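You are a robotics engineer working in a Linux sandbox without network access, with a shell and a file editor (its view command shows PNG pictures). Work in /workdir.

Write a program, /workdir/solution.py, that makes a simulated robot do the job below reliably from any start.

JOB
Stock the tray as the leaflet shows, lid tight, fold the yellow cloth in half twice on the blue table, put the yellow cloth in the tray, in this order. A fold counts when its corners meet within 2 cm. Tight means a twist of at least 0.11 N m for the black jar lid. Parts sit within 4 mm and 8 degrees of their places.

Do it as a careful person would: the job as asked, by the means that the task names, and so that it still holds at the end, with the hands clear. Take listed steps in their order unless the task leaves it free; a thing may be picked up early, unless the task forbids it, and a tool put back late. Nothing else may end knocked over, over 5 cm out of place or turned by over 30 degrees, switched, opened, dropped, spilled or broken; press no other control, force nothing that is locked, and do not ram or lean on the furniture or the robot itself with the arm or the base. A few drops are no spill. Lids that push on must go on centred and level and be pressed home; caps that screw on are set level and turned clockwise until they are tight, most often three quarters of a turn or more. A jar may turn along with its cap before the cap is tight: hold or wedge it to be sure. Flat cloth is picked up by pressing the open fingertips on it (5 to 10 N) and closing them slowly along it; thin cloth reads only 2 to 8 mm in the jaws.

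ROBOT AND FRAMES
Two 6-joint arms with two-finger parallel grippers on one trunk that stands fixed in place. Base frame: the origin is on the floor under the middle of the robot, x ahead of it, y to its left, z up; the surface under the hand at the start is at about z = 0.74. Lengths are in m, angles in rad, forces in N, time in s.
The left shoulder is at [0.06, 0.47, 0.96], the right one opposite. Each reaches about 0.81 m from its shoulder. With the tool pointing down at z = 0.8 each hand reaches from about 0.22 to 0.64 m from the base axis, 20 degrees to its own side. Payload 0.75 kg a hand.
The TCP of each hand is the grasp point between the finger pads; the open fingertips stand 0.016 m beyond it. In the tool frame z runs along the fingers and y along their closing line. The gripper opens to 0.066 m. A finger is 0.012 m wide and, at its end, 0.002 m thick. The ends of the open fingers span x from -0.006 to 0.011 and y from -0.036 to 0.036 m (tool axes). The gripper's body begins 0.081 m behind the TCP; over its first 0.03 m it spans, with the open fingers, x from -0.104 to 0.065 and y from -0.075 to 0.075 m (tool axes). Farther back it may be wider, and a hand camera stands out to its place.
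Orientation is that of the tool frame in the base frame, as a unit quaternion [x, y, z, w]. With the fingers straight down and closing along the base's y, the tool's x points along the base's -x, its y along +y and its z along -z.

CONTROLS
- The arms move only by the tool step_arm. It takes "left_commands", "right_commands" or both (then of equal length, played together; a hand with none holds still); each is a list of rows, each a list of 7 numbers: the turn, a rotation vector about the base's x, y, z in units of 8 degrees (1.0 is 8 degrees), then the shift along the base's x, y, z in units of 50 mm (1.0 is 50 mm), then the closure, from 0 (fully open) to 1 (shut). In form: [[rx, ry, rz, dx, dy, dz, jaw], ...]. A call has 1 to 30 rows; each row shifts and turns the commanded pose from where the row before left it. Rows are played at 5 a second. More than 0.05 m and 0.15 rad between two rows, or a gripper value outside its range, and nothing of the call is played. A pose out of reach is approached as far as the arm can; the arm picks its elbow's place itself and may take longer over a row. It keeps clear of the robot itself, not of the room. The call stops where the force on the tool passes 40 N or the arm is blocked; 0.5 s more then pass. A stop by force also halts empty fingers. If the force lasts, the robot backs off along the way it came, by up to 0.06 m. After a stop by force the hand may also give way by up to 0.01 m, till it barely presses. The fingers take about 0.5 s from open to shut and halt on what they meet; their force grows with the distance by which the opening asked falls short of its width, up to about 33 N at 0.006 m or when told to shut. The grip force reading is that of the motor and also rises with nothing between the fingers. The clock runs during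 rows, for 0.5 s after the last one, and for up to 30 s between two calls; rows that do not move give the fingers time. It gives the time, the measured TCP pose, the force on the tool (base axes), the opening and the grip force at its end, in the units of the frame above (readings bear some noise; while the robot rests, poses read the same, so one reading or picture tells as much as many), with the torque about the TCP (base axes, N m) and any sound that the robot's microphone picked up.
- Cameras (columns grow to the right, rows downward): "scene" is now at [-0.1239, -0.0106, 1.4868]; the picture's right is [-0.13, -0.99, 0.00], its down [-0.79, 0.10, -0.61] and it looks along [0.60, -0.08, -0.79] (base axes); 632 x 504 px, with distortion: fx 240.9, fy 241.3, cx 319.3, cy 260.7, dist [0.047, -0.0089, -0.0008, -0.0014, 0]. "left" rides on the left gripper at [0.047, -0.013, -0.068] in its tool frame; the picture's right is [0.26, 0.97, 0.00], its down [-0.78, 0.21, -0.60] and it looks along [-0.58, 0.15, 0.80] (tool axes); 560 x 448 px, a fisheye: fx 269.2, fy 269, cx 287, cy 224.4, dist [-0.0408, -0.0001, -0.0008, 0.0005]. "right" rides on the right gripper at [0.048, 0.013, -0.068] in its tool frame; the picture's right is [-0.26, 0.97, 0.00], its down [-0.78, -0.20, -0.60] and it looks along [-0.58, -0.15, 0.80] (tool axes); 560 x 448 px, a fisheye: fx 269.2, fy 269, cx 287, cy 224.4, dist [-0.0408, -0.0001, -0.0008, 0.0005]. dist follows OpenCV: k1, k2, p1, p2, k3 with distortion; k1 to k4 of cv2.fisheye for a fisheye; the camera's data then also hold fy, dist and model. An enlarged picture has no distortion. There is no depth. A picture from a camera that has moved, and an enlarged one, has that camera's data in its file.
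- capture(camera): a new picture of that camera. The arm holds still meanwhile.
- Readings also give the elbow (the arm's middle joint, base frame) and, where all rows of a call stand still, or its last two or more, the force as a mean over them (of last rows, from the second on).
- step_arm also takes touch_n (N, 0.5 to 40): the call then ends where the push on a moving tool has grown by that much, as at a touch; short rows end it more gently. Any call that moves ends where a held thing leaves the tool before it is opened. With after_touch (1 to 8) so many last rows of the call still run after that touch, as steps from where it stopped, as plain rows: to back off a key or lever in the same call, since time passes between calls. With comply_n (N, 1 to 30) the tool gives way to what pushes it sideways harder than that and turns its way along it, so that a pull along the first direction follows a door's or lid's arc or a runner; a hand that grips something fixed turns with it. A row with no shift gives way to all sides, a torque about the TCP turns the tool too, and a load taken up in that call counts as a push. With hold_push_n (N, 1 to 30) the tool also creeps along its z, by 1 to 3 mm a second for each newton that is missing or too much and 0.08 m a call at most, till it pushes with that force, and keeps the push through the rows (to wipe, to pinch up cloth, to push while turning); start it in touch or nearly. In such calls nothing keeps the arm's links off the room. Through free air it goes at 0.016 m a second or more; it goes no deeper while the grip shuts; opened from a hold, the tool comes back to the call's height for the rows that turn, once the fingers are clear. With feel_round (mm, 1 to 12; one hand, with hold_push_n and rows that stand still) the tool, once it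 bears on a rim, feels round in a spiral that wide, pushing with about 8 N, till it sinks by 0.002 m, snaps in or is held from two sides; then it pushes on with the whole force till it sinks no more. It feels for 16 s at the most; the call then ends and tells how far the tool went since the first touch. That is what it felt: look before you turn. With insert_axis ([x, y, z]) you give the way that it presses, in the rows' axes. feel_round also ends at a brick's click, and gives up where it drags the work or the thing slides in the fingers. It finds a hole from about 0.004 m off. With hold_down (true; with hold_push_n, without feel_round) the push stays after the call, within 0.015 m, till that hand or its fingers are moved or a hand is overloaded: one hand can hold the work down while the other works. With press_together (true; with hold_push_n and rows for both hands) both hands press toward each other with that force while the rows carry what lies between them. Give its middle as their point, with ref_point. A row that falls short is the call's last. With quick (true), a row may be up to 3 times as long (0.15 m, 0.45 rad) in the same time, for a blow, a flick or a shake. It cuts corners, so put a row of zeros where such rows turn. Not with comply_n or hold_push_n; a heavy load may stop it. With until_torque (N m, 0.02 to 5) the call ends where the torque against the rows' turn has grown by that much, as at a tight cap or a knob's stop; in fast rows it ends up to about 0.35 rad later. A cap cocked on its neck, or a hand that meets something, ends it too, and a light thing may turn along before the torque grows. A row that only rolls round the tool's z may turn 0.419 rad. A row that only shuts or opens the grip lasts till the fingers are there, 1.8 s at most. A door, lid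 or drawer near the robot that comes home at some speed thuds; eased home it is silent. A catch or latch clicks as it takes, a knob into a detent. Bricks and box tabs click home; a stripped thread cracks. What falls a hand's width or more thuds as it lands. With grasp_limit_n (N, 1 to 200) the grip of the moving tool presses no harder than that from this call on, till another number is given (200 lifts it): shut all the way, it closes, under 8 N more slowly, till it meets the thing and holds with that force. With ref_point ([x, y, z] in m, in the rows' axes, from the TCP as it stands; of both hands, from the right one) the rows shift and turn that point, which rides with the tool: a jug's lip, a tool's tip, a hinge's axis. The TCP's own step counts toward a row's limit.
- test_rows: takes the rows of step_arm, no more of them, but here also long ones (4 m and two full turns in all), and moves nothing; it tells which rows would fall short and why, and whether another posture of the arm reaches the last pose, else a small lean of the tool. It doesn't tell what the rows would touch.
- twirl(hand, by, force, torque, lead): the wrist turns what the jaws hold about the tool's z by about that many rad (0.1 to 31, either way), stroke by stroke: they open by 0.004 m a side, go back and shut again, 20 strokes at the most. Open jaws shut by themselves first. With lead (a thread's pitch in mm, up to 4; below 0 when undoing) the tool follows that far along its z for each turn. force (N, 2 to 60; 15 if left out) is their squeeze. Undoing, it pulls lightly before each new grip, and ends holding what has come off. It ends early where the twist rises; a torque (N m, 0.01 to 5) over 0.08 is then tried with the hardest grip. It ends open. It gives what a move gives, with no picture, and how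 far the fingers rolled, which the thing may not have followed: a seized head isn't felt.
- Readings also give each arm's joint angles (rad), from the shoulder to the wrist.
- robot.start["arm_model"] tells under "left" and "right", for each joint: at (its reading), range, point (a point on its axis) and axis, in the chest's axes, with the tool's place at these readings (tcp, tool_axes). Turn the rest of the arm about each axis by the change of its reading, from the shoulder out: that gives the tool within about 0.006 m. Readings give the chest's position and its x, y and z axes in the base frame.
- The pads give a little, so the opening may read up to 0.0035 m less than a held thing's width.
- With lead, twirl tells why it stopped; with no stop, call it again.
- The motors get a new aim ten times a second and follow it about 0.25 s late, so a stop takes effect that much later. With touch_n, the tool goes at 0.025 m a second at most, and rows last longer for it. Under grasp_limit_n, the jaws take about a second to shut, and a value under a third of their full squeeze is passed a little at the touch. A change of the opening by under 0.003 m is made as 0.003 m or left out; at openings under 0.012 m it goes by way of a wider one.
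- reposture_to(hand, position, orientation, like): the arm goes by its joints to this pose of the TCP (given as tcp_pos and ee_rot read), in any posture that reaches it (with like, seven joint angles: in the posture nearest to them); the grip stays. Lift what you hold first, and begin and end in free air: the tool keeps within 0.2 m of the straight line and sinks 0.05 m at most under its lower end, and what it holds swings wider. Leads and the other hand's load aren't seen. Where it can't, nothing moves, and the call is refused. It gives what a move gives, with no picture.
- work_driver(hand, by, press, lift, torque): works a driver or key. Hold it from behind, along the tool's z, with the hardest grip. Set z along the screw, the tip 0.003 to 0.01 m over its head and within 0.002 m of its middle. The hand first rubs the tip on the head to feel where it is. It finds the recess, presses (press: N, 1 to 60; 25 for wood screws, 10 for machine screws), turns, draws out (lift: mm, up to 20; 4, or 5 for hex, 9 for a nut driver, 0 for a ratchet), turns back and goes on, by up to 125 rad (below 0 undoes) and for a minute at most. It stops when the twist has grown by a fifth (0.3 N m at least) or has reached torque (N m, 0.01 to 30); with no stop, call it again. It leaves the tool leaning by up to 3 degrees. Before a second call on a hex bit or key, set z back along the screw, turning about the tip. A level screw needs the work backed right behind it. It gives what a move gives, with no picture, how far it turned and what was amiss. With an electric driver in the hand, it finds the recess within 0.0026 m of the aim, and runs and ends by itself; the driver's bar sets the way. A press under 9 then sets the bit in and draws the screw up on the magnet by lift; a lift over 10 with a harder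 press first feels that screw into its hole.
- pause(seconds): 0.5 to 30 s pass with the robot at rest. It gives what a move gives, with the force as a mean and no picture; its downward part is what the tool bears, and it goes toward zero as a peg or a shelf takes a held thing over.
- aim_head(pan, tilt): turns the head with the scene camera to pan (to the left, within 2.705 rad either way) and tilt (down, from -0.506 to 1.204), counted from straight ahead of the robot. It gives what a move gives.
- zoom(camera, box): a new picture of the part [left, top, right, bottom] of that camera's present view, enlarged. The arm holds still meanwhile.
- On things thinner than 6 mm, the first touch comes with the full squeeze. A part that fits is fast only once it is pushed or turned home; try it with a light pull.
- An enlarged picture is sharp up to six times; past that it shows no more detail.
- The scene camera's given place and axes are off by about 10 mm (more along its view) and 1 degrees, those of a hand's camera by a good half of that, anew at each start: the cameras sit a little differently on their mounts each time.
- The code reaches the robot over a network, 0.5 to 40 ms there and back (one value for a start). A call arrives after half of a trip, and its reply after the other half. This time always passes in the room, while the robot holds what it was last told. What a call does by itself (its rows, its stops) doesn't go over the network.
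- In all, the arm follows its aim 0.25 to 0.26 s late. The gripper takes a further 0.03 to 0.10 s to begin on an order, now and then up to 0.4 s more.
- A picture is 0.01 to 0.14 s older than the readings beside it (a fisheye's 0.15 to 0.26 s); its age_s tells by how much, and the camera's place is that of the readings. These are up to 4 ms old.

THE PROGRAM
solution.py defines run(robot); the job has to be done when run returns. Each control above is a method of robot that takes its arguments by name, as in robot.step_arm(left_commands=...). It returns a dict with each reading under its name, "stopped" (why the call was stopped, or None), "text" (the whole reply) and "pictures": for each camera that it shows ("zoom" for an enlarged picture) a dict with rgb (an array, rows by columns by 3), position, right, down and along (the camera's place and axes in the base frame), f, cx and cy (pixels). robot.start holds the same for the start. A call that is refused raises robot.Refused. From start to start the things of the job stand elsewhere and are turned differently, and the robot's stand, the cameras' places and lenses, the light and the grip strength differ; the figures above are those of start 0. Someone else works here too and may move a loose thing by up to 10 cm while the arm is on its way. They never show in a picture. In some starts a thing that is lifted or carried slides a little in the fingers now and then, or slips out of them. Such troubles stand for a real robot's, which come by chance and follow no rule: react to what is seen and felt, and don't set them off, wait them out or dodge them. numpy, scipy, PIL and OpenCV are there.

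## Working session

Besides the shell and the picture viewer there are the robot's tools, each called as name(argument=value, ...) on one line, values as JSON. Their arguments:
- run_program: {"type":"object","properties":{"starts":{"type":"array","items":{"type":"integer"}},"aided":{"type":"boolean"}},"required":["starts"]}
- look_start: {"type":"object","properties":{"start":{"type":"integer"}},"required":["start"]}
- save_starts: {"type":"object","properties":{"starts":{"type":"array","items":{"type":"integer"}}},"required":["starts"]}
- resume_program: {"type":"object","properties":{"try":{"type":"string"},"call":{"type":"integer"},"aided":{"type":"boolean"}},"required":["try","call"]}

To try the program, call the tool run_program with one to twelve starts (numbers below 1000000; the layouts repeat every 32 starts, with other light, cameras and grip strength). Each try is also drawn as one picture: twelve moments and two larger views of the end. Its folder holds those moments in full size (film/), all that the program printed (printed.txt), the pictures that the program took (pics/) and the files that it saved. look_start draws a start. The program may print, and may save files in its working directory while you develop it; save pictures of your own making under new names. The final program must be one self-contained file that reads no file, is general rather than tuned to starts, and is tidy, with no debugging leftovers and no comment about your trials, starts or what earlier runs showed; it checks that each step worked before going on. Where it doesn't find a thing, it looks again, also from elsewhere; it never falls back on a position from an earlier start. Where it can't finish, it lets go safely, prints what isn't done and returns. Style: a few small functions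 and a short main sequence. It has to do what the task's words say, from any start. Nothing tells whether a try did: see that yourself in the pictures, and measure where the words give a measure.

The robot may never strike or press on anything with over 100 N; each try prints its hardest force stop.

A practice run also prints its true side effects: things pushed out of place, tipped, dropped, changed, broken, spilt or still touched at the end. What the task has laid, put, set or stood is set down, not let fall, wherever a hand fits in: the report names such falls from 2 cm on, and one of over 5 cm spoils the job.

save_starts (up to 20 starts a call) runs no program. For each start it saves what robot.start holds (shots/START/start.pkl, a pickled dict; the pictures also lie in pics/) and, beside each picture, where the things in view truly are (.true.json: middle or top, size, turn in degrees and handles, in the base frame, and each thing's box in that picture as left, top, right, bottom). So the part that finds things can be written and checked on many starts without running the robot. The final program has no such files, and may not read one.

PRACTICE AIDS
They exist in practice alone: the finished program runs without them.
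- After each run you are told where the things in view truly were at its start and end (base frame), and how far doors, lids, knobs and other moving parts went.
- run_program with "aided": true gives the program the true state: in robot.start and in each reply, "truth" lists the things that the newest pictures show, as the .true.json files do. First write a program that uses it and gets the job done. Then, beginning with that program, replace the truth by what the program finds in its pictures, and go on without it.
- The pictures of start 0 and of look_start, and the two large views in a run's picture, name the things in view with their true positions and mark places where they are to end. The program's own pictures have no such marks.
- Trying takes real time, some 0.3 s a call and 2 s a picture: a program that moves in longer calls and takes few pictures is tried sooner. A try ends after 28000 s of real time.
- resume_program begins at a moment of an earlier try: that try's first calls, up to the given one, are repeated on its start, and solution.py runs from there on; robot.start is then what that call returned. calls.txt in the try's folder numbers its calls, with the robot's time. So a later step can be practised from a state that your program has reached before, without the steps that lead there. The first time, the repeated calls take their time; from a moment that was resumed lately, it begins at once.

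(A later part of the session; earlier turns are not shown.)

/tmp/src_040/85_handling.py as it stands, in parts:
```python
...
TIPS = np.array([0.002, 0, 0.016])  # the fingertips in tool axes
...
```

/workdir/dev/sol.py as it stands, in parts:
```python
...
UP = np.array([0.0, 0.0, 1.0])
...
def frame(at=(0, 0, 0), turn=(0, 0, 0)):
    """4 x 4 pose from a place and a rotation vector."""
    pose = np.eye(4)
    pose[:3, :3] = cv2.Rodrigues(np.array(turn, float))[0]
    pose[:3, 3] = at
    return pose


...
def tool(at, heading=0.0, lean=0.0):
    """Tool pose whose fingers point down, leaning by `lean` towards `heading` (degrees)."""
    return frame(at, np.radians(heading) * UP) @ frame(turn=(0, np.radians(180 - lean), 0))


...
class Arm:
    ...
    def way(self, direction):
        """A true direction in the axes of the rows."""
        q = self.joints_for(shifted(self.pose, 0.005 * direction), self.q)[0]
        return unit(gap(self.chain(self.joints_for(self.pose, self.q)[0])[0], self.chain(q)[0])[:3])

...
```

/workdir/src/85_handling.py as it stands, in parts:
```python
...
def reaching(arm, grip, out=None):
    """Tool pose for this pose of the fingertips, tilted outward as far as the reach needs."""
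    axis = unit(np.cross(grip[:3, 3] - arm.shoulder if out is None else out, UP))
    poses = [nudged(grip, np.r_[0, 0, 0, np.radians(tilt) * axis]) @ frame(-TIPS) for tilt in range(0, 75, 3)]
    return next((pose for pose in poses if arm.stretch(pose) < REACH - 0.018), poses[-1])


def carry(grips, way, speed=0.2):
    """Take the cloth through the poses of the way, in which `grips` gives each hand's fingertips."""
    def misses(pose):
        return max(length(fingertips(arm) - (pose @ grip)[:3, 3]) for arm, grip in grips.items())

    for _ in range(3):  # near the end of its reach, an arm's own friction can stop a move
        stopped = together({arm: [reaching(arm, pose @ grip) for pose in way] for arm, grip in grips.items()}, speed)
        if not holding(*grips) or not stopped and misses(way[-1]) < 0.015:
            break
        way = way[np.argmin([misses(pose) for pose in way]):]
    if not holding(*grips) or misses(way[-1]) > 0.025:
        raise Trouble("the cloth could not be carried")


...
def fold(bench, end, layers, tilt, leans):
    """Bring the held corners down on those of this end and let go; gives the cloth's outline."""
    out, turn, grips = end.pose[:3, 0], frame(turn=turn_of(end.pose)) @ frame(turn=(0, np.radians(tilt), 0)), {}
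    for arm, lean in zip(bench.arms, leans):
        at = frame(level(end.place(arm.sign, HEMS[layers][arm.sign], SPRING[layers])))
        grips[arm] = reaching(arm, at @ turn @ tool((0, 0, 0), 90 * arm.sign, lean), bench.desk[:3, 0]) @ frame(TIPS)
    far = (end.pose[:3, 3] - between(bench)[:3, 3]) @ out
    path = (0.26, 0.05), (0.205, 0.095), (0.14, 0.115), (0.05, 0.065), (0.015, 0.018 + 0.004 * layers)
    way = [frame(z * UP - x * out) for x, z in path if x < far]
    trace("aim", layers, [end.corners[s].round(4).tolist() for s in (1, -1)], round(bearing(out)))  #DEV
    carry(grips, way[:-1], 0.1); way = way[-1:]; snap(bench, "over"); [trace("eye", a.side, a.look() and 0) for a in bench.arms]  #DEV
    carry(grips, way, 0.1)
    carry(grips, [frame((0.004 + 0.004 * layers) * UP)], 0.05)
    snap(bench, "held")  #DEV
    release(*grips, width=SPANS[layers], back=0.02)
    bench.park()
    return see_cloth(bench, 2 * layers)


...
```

```bash
cd /workdir; cat src/10_geometry.py src/30_arm.py; cat exp/both.py; cat dev/dummy.py
```

```text
from collections import namedtuple
from functools import cached_property

import cv2
import numpy as np
from scipy.spatial import ConvexHull, cKDTree
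from scipy.spatial.transform import Rotation

TABLE = 0.74  # height of the table top; the arms are calibrated against it
UP = np.array([0.0, 0.0, 1.0])


class Trouble(Exception):
    """A step could not be done."""


# ---------------------------------------------------------------- geometry

def unit(v):
    v = np.asarray(v, float)
    return v / (np.linalg.norm(v, axis=-1, keepdims=True) + 1e-12)


def length(v):
    return np.linalg.norm(v, axis=-1)


def frame(at=(0, 0, 0), turn=(0, 0, 0)):
    """4 x 4 pose from a place and a rotation vector."""
    pose = np.eye(4)
    pose[:3, :3] = cv2.Rodrigues(np.array(turn, float))[0]
    pose[:3, 3] = at
    return pose


def turn_of(pose):
    return Rotation.from_matrix(pose[:3, :3]).as_rotvec()


def apply(pose, points):
    return np.asarray(points, float) @ pose[:3, :3].T + pose[:3, 3]


def inv(pose):
    return np.linalg.inv(pose)


def shifted(pose, by):
    return frame(by) @ pose


def raised(pose, by):
    return shifted(pose, by * UP)


def nudged(pose, x):
    """The pose shifted by x[:3] and turned about its own origin by x[3:], in base axes."""
    return frame(pose[:3, 3] + x[:3], x[3:]) @ frame(-pose[:3, 3]) @ pose


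def gap(start, end):
    """The nudge that takes start to end."""
    return np.r_[end[:3, 3] - start[:3, 3], turn_of(end @ inv(start))]


def tool(at, heading=0.0, lean=0.0):
    """Tool pose whose fingers point down, leaning by `lean` towards `heading` (degrees)."""
    return frame(at, np.radians(heading) * UP) @ frame(turn=(0, np.radians(180 - lean), 0))


def bearing(v):
    return np.degrees(np.arctan2(v[1], v[0]))


def towards(degrees):
    return np.array([np.cos(np.radians(degrees)), np.sin(np.radians(degrees)), 0.0])


def wrapped(degrees):
    return (degrees + 180) % 360 - 180


def solve(residual, x, spread, rounds=3, tolerance=np.inf):
    """Robust Gauss-Newton with a zero-mean prior; gives the solution and its information."""
    x, spread = np.array(x, float), np.asarray(spread, float)
    for _ in range(rounds):
        r = residual(x)
        slope = np.stack([(residual(x + d) - r) / 1e-4 for d in np.diag(spread * 1e-4)], 1)
        weighted = slope.T / (1 + (r / tolerance) ** 2)
        information = weighted @ slope + np.eye(len(x))
        x -= spread * np.linalg.solve(information, weighted @ r + x / spread)
    return x, information / np.outer(spread, spread)


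# ---------------------------------------------------------------- arms

OPEN = 0.066
WRIST, REACH = (0, 0, -0.2), 0.594  # the wrist in tool axes, and how far from the shoulder it may go
PINCH, TIPS = np.array([0.002, 0, 0.01]), np.array([0.002, 0, 0.016])  # in tool axes: where the fingers hold, and end
BODY = np.array([(-0.12, 0, -0.081), (0.068, 0, -0.058), (0, 0.078, -0.08), (0, -0.078, -0.08)])  # its corners
JOINTS = [0, 1, 3, 4, 5, 6]
SLACK = np.array([1.5, 13, 5, 2, 2.5, 1.5]) * 1e-3  # how far friction lets each joint trail its aim (rad)
STIFFNESS = np.array([60, 265, 227, 10, 37, 10])  # of each joint (N m/rad)
# spread of an arm's errors: joint zeros, place and turn of its base, place and turn of its camera
ARM_SPREAD = np.r_[0.03, 0.02, 0.02, 0.08, 0.04, 0.05, [0.004] * 3, [0.01] * 3, [0.006] * 3, [0.008] * 3]


def closure_for(width):
    return float(np.clip(1 - width / OPEN, 0, 1))


def hand_distance(points, width):
    """Rough distance of points (tool axes) from a gripper that is open by `width`."""
    x, y, z = np.moveaxis(points, -1, 0)
    y, back = np.abs(y), 0.016 - z
    out = y - width / 2

    def box(x0, x1, half, z0, z1):
        return np.max([x0 - x, x - x1, y - half, z0 - z, z - z1], 0)

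    fingers = np.max([-back, back - 0.1, -out, 0.9 * (out - np.minimum(0.003 + 0.48 * back, 0.04)),
                      -x - 0.006 - 0.2 * back, 0.9 * (x - np.minimum(0.007 + 0.45 * back, 0.035))], 0)
    return np.min([fingers, box(-0.035, 0.04, 0.078, -0.25, -0.08), box(0.035, 0.068, 0.028, -0.1, -0.058),
                   box(-0.12, 0, 0.026, -0.15, -0.081)], 0)


class Arm:
    """One arm: its calibrated kinematics and its moves. All poses are true poses, not readings."""

    def __init__(self, robot, side):
        self.robot, self.side = robot, side
        model = robot.start["arm_model"][side]
        chest = np.array(robot.start["chest position"])
        self.zero = np.array(model["at"])[JOINTS]
        self.pivots = np.array(model["point"])[JOINTS] + chest
        self.axes = unit(np.array(model["axis"])[JOINTS])
        self.home = frame(model["tcp"] + chest, Rotation.from_matrix(np.array(model["tool_axes"]).T).as_rotvec())
        self.shoulder = self.pivots[1]
        self.sign = np.sign(self.shoulder[1])
        self.limits = np.array(model["range"])[JOINTS] + [0.04, -0.04]
        self.limits[2, 0] = 0.6  # never quite stretched out
        self.error = np.zeros(len(ARM_SPREAD))
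        self.camera = inv(self.read_pose(robot.start)) @ stated_pose(robot.start["pictures"][side])
        self.reply, self.closure, self.drive, self.push = robot.start, 0.0, np.zeros(6), 0.0

    def read_pose(self, reply):
        return frame(reply[self.side + "_tcp_pos"], Rotation.from_quat(reply[self.side + "_ee_rot"]).as_rotvec())

    def chain(self, q):
        """Nominal tool pose and Jacobian at the joint angles q."""
        pose, pivots, axes = np.eye(4), [], []
        for pivot, axis, angle in zip(self.pivots, self.axes, q - self.zero):
            pivots.append(apply(pose, pivot))
            axes.append(pose[:3, :3] @ axis)
            link = frame(turn=axis * angle)
            link[:3, 3] = pivot - link[:3, :3] @ pivot
            pose = pose @ link
        pose = pose @ self.home
        return pose, np.vstack([np.cross(axes, pose[:3, 3] - np.array(pivots)).T, np.transpose(axes)])

    def base(self, error):
        return frame(self.shoulder + error[6:9], error[9:12]) @ frame(-self.shoulder)

    def correction(self, q, error):
        """What turns a pose read at the joint angles q into the true one."""
        return self.base(error) @ self.chain(q + error[:6])[0] @ inv(self.chain(q)[0])

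    def camera_correction(self, q, error):
        read = self.chain(q)[0]
        mount = nudged(self.camera, error[12:]) @ inv(self.camera)
        return self.correction(q, error) @ read @ mount @ inv(read)

    @property
    def q(self):
        return np.array(self.reply[self.side + "_joint angles"])[JOINTS]

    @property
    def pose(self):
        return self.correction(self.q, self.error) @ self.read_pose(self.reply)

    @property
    def width(self):
        return self.reply[self.side + "_grip_width"]

    @property
    def force(self):
        return np.array(self.reply[self.side + "_ft_force"])

    def pose_at(self, q):
        return self.base(self.error) @ self.chain(q + self.error[:6])[0]

    def joints_for(self, pose, q=None):
        """Joint readings at which the tool has this pose, searched from q, and whether it gets there."""
        pose = inv(self.base(self.error)) @ pose
        if q is None:
            wrist, sense = apply(pose, WRIST) - self.shoulder, self.axes[0, 2]
            elbow = 0.2 + 2 * np.arccos(min(length(wrist) / 0.606, 0.99))
            shoulder = 1.47 - elbow / 2 - np.arcsin(wrist[2] / length(wrist))
            q = np.array([np.radians(bearing(wrist)) * sense, shoulder, elbow, 0, 0, 0])
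            q[3:] = Rotation.from_rotvec(turn_of(inv(self.chain(q)[0]) @ pose)).as_euler("ZYZ") * [sense, 1, sense]
        else:
            q = q + self.error[:6]
        for _ in range(20):
            now, jacobian = self.chain(q)
            miss = gap(now, pose)
            if length(miss) < 1e-5:
                break
            step = np.linalg.solve(jacobian.T @ jacobian + 1e-5 * np.eye(6), jacobian.T @ miss)
            q = q + step * min(1, 0.4 / np.abs(step).max())
        return q - self.error[:6], length(miss) < 1e-3

    def stretch(self, pose):
        return length(apply(pose, WRIST) - self.shoulder)

    def strain(self, pose):
        """How awkward this pose is for the arm: 0 at ease, infinite out of reach."""
        if not 0.22 < self.stretch(pose) < REACH:
            return np.inf
        q, found = self.joints_for(pose)
        if not found or q[4] < 0.25 or np.any(q < self.limits[:, 0]) or np.any(q > self.limits[:, 1]):
            return np.inf
        return max(self.stretch(pose) - 0.55, 0) * 25 + max(0.6 - q[4], 0) * 3 + (q[3] / 2) ** 2 + (q[5] / 2.5) ** 2

    def within_reach(self, pose):
        out = apply(pose, WRIST) - self.shoulder
        level = length(out[:2])
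        return shifted(pose, -np.r_[out[:2], 0] / level * max(level - np.sqrt((REACH - 0.002) ** 2 - out[2] ** 2), 0))

    def swing(self, start, end):
        """Poses on the way from start to end when the joints turn evenly."""
        a, b = self.joints_for(start, self.q)[0], self.joints_for(end)[0]
        way = gap(start, end)
        count = int(max(length(way[:3]) / 0.04, np.abs(b - a).max() / 0.13, length(way[3:]) / 0.13)) + 1
        return [self.pose_at(a + (b - a) * k / count) for k in range(count + 1)]

    def aim(self, q):
        """The commanded pose that holds the joints at q against sag, friction and what the hand pushes down on."""
        sag = np.array([0, -0.012 - 0.016 * np.sin(q[1] + 0.2), -0.01, 0, 0.002, 0])
        bend = -self.push * self.chain(q)[1][2] / STIFFNESS if self.push else 0
        return self.chain(q + sag + bend + SLACK * self.drive)[0]

    def rows(self, poses, counts, push=0.0):
        """Rows that take the tool through these poses, with so many rows for each, pushing down with this force."""
        true, q, rows = self.pose, self.joints_for(self.pose, self.q)[0], []
        aim, self.push = self.aim(q), push
        for pose, count in zip(poses, counts):
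            for k in range(1, count + 1):
                before, q = q, self.joints_for(nudged(true, gap(true, pose) * k / count), q)[0]
                self.drive = np.where(np.abs(q - before) > 0.001, np.sign(q - before), self.drive)
                step, aim = gap(aim, self.aim(q)), self.aim(q)
                parts = int(max(length(step[:3]) / 0.049, length(step[3:]) / 0.145)) + 1
                rows += [np.r_[step[3:] / np.radians(8), step[:3] / 0.05] / parts] * parts
            true = pose
        return [[*map(float, row), self.closure] for row in rows]

    def counts(self, poses, speed):
        """How many rows each leg through the poses takes at this speed."""
        ways = [gap(start, end) for start, end in zip([self.pose, *poses], poses)]
        return [int(max(length(way[:3]) * 5, length(way[3:]) * 1.6) / speed) + 1 for way in ways]

    def play(self, rows, **options):
        return play_both({self: rows}, **options)

    def rest(self, count=1):
        return [[0.0] * 6 + [self.closure]] * count

    def move(self, *poses, speed=0.2, **options):
        """Go through the poses in straight lines; gives why the move was stopped, if it was."""
        stopped = self.play(self.rows(poses, self.counts(poses, speed)), **options)
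        trace("move", self.side, np.round(poses[-1][:3, 3], 4), np.round(gap(poses[-1], self.pose) * ([1e3] * 3 + [57] * 3), 1), self.force, self.width, stopped or "")  #DEV
        return stopped

    def lower(self, pose):
        """Go down to the pose in shrinking steps that correct sideways; gives whether nothing halted the hand."""
        stalls = 0
        while (height := self.pose[2, 3] - pose[2, 3]) > 0.0012 and stalls < 3:
            down, push = min(height, max(height / 2, 0.004), 0.015), self.force[2]
            stopped = self.move(raised(pose, height - down), speed=0.08)
            stalled = self.pose[2, 3] - pose[2, 3] > height - 0.3 * down
            stalls = 3 if stopped or stalled and self.force[2] > max(push, 0) + 10 else (stalls + 1) * stalled
        return height < 0.004

    def rise(self, height):
        """Come up off what the hand bears on: at first the arm only unbends."""
        start, back = self.pose, unit(self.give(UP))
        for _ in range(4):
            if self.pose[2, 3] < start[2, 3] + 0.001:
                self.move(shifted(self.pose, 0.009 * back), speed=0.1)
        self.move(raised(start, height), speed=0.1)

    def way(self, direction):
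        """A true direction in the axes of the rows."""
        q = self.joints_for(shifted(self.pose, 0.005 * direction), self.q)[0]
        return unit(gap(self.chain(self.joints_for(self.pose, self.q)[0])[0], self.chain(q)[0])[:3])

    def give(self, force):
        """How far beyond a thing the tool must be aimed to push on it with this force."""
        slopes = self.chain(self.q)[1][:3]
        return slopes @ (force @ slopes / STIFFNESS)

    def press(self, force, rows=None, **options):
        """Bear down with this force, at rest or through the rows; being soft, the arm is aimed aslant for it."""
        axis = self.way(-UP) if "feel_round" in options else unit(self.give(-UP))
        stopped = self.play(rows or self.rest(5), hold_push_n=force, insert_axis=axis.tolist(), **options)
        trace("press", self.side, np.round(self.pose[:3, 3], 4), self.force, self.reply[self.side + "_ft_torque"], self.width, (stopped or "")[:70])  #DEV
        self.drive[1] = 1
        return stopped

    def ease(self):
        """Take the push away again, without lifting."""
        for _ in range(4):
            if self.force[2] > 5:
                self.play([[0.0, 0.0, 0.0, *map(float, self.give(UP * min(self.force[2] - 2, 12)) / 0.05), self.closure]])

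    def grip(self, width, wait=4, **options):
        self.closure = closure_for(width)
        self.play(self.rest(wait), **options)
        return self.width

    def look(self, box=None):
        self.play(self.rest())
        q = self.q
        if box is None:
            picture = self.robot.capture(camera=self.side)["pictures"][self.side]
        else:
            picture = self.robot.zoom(camera=self.side, box=box)["pictures"]["zoom"]
        view = View(picture, self.camera_correction(q, self.error), self.pose, self.width)
        view.q = q
        return view


def play_both(rows, **options):
    """Play each arm's rows at once; gives why they were stopped, if they were."""
    most = max(map(len, rows.values()))
    for i in range(0, most, 30):
        reply = next(iter(rows)).robot.step_arm(**options, **{
            arm.side + "_commands": (rows[arm] + arm.rest(most))[i:min(i + 30, most)] for arm in rows})
        for arm in rows:
            arm.reply = reply
        if reply["stopped"]:
            break
    return reply["stopped"]


def together(paths, speed=0.2, **options):
    """Take both hands through their poses at once; `paths` gives equally many for each arm."""
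    counts = np.max([arm.counts(poses, speed) for arm, poses in paths.items()], 0)
    stopped = play_both({arm: arm.rows(poses, counts) for arm, poses in paths.items()}, **options)
    for arm, poses in paths.items(): trace("move2", arm.side, np.round(poses[-1][:3, 3], 4), np.round(gap(poses[-1], arm.pose) * ([1e3] * 3 + [57] * 3), 1), arm.force, arm.width, stopped or "")  #DEV
    return stopped


VARIANT={'limit':1100}
def eyes(b,name,outline):
    out=b.desk[:3,0]*(-1 if name=='fold1' else 1); end=outline.end(out)
    for s in ((1,-1) if name=='fold1' else (1,)):
        v=b.look(end.corners[s],0.05); trace('zoom',name,s)
    if name=='fold2':
        t=end.corners[1]; b.travel(b.left,looking(t+(-0.03,0.17,0.24),t,-80)); b.left.look(); trace('eye2'); b.park()
_snap=snap
def snap(b,name,outline=None):
    if name=='over': return trace('snap over',cloth_truth(),gaps(),[(a.side,fingertips(a).round(3),a.width) for a in b.arms if holding(a)])
    _snap(b,name,outline)
    if name in('fold1','fold2'): eyes(b,name,outline)
def run(robot):
    robot=Rec(robot); b=Bench(robot); set_up(b); checkpoint(b,'step')
    try:
        for part in b.parts[:2]: stock(b,part)
        checkpoint(b,'lid'); tighten(b,b.parts[1]); b.park(); b.look(apply(b.tray.pose,(0.06,0.04,0.03)),0.12); report('white tester jar','black jar lid','wooden tray')
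    except Trouble as e: print(e); trace('trouble',e); put_down(b)
    clear_table(b); b.park()
    try: fold_and_stow(b)
    except (Trouble,robot.Refused) as e: print(e)
"""kinematic stand-in for smoke tests of the motion code"""
import sys; sys.path.insert(0,'/workdir/dev')
from replay import *
class Dummy:
    class Refused(Exception): pass
    def __init__(s): s.log=[]
    def attach(s,b): s.b=b; s.cmd={a:a.chain(a.q)[0] for a in b.arms}; s.reply={**b.left.reply,**{k:v for k,v in b.right.reply.items() if k.startswith('right')}}; s.off={a:inv(a.chain(a.q)[0])@a.read_pose(a.reply) for a in b.arms}
    def step_arm(s,left_commands=None,right_commands=None,**kw):
        r=dict(s.reply); r['stopped']=None
        for a,rows in zip(s.b.arms,(left_commands,right_commands)):
            if rows is None: continue
            assert 0<len(rows)<=30
            q=np.array(r[a.side+'_joint angles'])[JOINTS]
            for row in rows:
                assert length(np.array(row[3:6]))<=1.001 and length(np.array(row[:3]))*8<=8.6, row
                s.cmd[a]=nudged(s.cmd[a],np.r_[np.array(row[3:6])*0.05,np.radians(8)*np.array(row[:3])])
                e=a.error; a.error=0*e; q,ok=a.joints_for(s.cmd[a],q); a.error=e
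                s.log.append((a.side,a.pose_at(q),q,ok))
            p=a.chain(q)[0]@s.off[a]; full=np.zeros(7); full[JOINTS]=q
            r[a.side+'_joint angles']=full; r[a.side+'_tcp_pos']=p[:3,3]; r[a.side+'_ee_rot']=Rotation.from_matrix(p[:3,:3]).as_quat(); r[a.side+'_grip_width']=max(OPEN*(1-rows[-1][6]),0.003)
        s.reply=r; return r
def bench_of(run,name='cloth'):
    d=Dummy(); b=restore(d,open(sorted(glob.glob(f'/workdir/runs/{run}/*_{name}.state'))[0],'rb').read()); d.attach(b); return b
def box(centre,dx,dy,layers):
    o=Outline.__new__(Outline); c=np.array([(1,1),(-1,1),(-1,-1),(1,-1),(1,1)])*[dx/2,dy/2]+centre[:2]
    p=np.concatenate([np.linspace(a,b,int(length(b-a)*1000),endpoint=False) for a,b in zip(c,c[1:])])
    o.points=np.c_[p,np.full(len(p),TABLE+THICK*layers)]; o.free=np.ones(len(p),bool); o.layers=layers; o.centre=o.points.mean(0); o.share=dx*dy/SIDE**2; return o
def summary(b,label):
    log=b.robot.log; things=b.obstacles()
    for side,a in zip(('left','right'),b.arms):
        l=[x for x in log if x[0]==side]
        if l: print(f'   {label} {side} rows {len(l)} ik {all(x[3] for x in l)} stretch {max(a.stretch(x[1]) for x in l):.3f} limits {min(min((x[2]-a.limits[:,0]).min(),(a.limits[:,1]-x[2]).min()) for x in l):.2f} q4 {min(x[2][4] for x in l):.2f} clear {min(clearance(x[1],0.03,things) for x in l):.3f} at {min(l,key=lambda x:clearance(x[1],0.03,things))[1][:3,3].round(3)}')
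    b.robot.log=[]
if __name__=='__main__':
    def fake_pinch(bench,arm,pick,most=1):
        if pick.cost==np.inf: print('   NO PICK',arm.side); return False
        bench.travel(arm,arm.within_reach(pick.pose@frame((0,0,-0.09)))); arm.move(pick.pose); arm.grip(0); arm.rise(0.008); return True
    sol.pinch=fake_pinch; sol.snap=lambda *a:None; sol.Arm.look=lambda *a:None; sol.cloth_truth=lambda *a:None
    for run in ('039_start67','039_start69','039_start87','039_start82'):
        b=bench_of(run); b.heap=b.heap[:0]; print(run,b.desk[:3,3],b.spot(0,0)); b.look=lambda *a:type('V',(),{'rgb':0})
        def see(bench,layers=1):
            if holding(b.left):
                h=between(b)[:3,3]; see.last=h[:2]-(0.24,0); return box(h-(0.14,0,0),0.2,SIDE/layers,layers)
            if layers==4: return box(b.spot(0.265,aside(b,0.02,0.13)),0.16,0.16,4)
            return box(see.last+(0.08,0),0.16,SIDE*2/layers,layers)
        sol.see_cloth=see
        flat=box(b.spot(0.22,0.22),SIDE,SIDE,1); sol.spread=lambda bench:free_edge(bench,flat)
        o=first_fold(b); summary(b,'fold1')
        turn_strip(b,o); summary(b,'turn')
        o=second_fold(b,box(b.spot(0.185,aside(b,0.02,0.13)),SIDE,0.16,2)); print('   tilts',[[round(np.degrees(np.arcsin(x[1][0,2]))) for x in b.robot.log if x[0]==s and x[1][2,3]<0.78 and x[1][0,3]>0.52][-1:] for s in('left','right')]); summary(b,'fold2')
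        stow(b,o); summary(b,'stow')
        lid=b.parts[1]; b.track_tray=lambda:None; sol.screw_down=lambda b,lid:print('   stroke',len(stroke(b,b.right,lid)),b.tray.pose[:3,3]) or True
        b.right.grip=lambda *a:0.008
        tighten(b,lid); summary(b,'lid')
```

```bash
cd /workdir; python3 - <<'E'
p='src/85_handling.py'; s=open(p).read()
s=s.replace('def carry(grips, way, speed=0.2):','def carry(grips, way, speed=0.2, out=None):')
s=s.replace("{arm: [reaching(arm, pose @ grip) for pose in way] for arm, grip in grips.items()}, speed)\n        if not holding","{arm: [reaching(arm, pose @ grip, out) for pose in way] for arm, grip in grips.items()}, speed)\n        if not holding")
s=s.replace("grips[arm] = reaching(arm, at @ turn @ tool((0, 0, 0), 90 * arm.sign, lean), bench.desk[:3, 0]) @ frame(TIPS)","grips[arm] = at @ turn @ tool((0, 0, 0), 90 * arm.sign, lean)")
s=s.replace("carry(grips, way[:-1], 0.1); way","carry(grips, way[:-1], 0.1, bench.desk[:3, 0]); way")
s=s.replace("    carry(grips, way, 0.1)\n    carry(grips, [frame((0.004 + 0.004 * layers) * UP)], 0.05)","    carry(grips, way, 0.1, bench.desk[:3, 0])\n    carry(grips, [frame((0.004 + 0.004 * layers) * UP)], 0.05, bench.desk[:3, 0])")
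open(p,'w').write(s)
E
python3 build.py exp/both.py; python3 dev/dummy.py
```

```text
039_start67 [0.25 0.   0.74] [ 0.25   -0.1483  0.74  ]
   fold1 left rows 105 ik True stretch 0.512 limits 0.37 q4 0.53 clear 0.013 at [0.343 0.194 0.76 ]
   fold1 right rows 106 ik True stretch 0.565 limits 0.32 q4 0.76 clear 0.013 at [ 0.343 -0.074  0.76 ]
   turn left rows 76 ik True stretch 0.576 limits 0.16 q4 0.85 clear 0.046 at [0.534 0.103 0.773]
   turn right rows 82 ik True stretch 0.589 limits 0.07 q4 1.05 clear 0.053 at [ 0.327 -0.011  0.768]
   tilts [[11], [29]]
   fold2 left rows 87 ik True stretch 0.576 limits 0.10 q4 0.39 clear 0.024 at [0.29  0.078 0.754]
   fold2 right rows 91 ik True stretch 0.574 limits 0.11 q4 0.69 clear 0.008 at [ 0.577 -0.052  0.762]
   stow left rows 2 ik True stretch 0.387 limits 0.55 q4 1.50 clear 0.249 at [0.293 0.453 1.037]
   stow right rows 136 ik True stretch 0.582 limits 0.15 q4 0.76 clear -0.001 at [ 0.406 -0.332  0.755]
   stroke 24 [ 0.4428 -0.2782  0.74  ]
   lid right rows 2 ik True stretch 0.385 limits 0.56 q4 1.52 clear 0.263 at [ 0.303 -0.449  1.054]
039_start69 [0.25 0.   0.74] [ 0.25   -0.0465  0.74  ]
   fold1 left rows 114 ik True stretch 0.469 limits 0.43 q4 0.35 clear 0.013 at [0.339 0.289 0.759]
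   fold1 right rows 112 ik True stretch 0.593 limits 0.01 q4 0.79 clear 0.013 at [0.353 0.019 0.758]
   turn left rows 73 ik True stretch 0.583 limits 0.13 q4 0.69 clear 0.046 at [0.549 0.126 0.773]
   turn right rows 83 ik True stretch 0.585 limits 0.13 q4 0.97 clear 0.036 at [0.374 0.041 0.767]
   tilts [[3], [56]]
   fold2 left rows 98 ik True stretch 0.576 limits 0.12 q4 0.35 clear 0.024 at [0.29  0.141 0.755]
   fold2 right rows 97 ik True stretch 0.576 limits -0.33 q4 0.42 clear -0.010 at [0.575 0.012 0.761]
   stow left rows 2 ik True stretch 0.387 limits 0.57 q4 1.48 clear 0.250 at [0.293 0.452 1.038]
   stow right rows 135 ik True stretch 0.571 limits 0.12 q4 0.55 clear -0.003 at [ 0.412 -0.229  0.751]
   stroke 24 [ 0.3955 -0.2124  0.74  ]
   lid right rows 94 ik True stretch 0.441 limits 0.59 q4 0.47 clear -0.002 at [ 0.276 -0.256  0.772]
039_start87 [0.3  0.   0.74] [ 0.3    -0.1018  0.74  ]
   fold1 left rows 106 ik True stretch 0.520 limits 0.36 q4 0.46 clear 0.012 at [0.339 0.233 0.759]
   fold1 right rows 105 ik True stretch 0.593 limits -0.00 q4 0.82 clear 0.014 at [ 0.353 -0.035  0.759]
   turn left rows 76 ik True stretch 0.576 limits 0.13 q4 0.73 clear 0.041 at [0.566 0.148 0.769]
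   turn right rows 82 ik True stretch 0.589 limits 0.06 q4 1.06 clear 0.044 at [ 0.383 -0.006  0.769]
   tilts [[24], [50]]
   fold2 left rows 89 ik True stretch 0.577 limits 0.07 q4 0.46 clear 0.025 at [0.63  0.092 0.761]
   fold2 right rows 84 ik True stretch 0.574 limits -0.00 q4 0.45 clear 0.003 at [ 0.626 -0.044  0.762]
   stow left rows 2 ik True stretch 0.387 limits 0.55 q4 1.49 clear 0.247 at [0.293 0.453 1.035]
   stow right rows 135 ik True stretch 0.589 limits 0.06 q4 0.73 clear -0.002 at [ 0.469 -0.283  0.752]
   stroke 24 [ 0.4268 -0.2718  0.74  ]
   lid right rows 100 ik True stretch 0.452 limits 0.58 q4 0.44 clear -0.002 at [ 0.333 -0.308  0.773]
039_start82 [0.25 0.   0.74] [ 0.25  -0.195  0.74 ]
   fold1 left rows 105 ik True stretch 0.512 limits 0.40 q4 0.51 clear 0.013 at [0.343 0.194 0.759]
   fold1 right rows 106 ik True stretch 0.565 limits 0.31 q4 0.77 clear 0.012 at [ 0.343 -0.074  0.759]
   turn left rows 76 ik True stretch 0.576 limits 0.15 q4 0.82 clear 0.073 at [0.548 0.064 0.786]
   turn right rows 82 ik True stretch 0.589 limits 0.06 q4 1.05 clear 0.054 at [0.314 0.027 0.769]
   tilts [[11], [29]]
   fold2 left rows 88 ik True stretch 0.576 limits 0.10 q4 0.36 clear 0.025 at [0.29  0.078 0.754]
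   fold2 right rows 91 ik True stretch 0.575 limits 0.10 q4 0.69 clear 0.025 at [ 0.292 -0.044  0.789]
   stow left rows 2 ik True stretch 0.387 limits 0.57 q4 1.48 clear 0.248 at [0.293 0.453 1.036]
   stow right rows 140 ik True stretch 0.582 limits 0.04 q4 0.77 clear -0.001 at [ 0.414 -0.379  0.755]
   stroke 24 [ 0.4503 -0.3244  0.74  ]
   lid right rows 2 ik True stretch 0.385 limits 0.57 q4 1.51 clear 0.262 at [ 0.303 -0.449  1.054]
```

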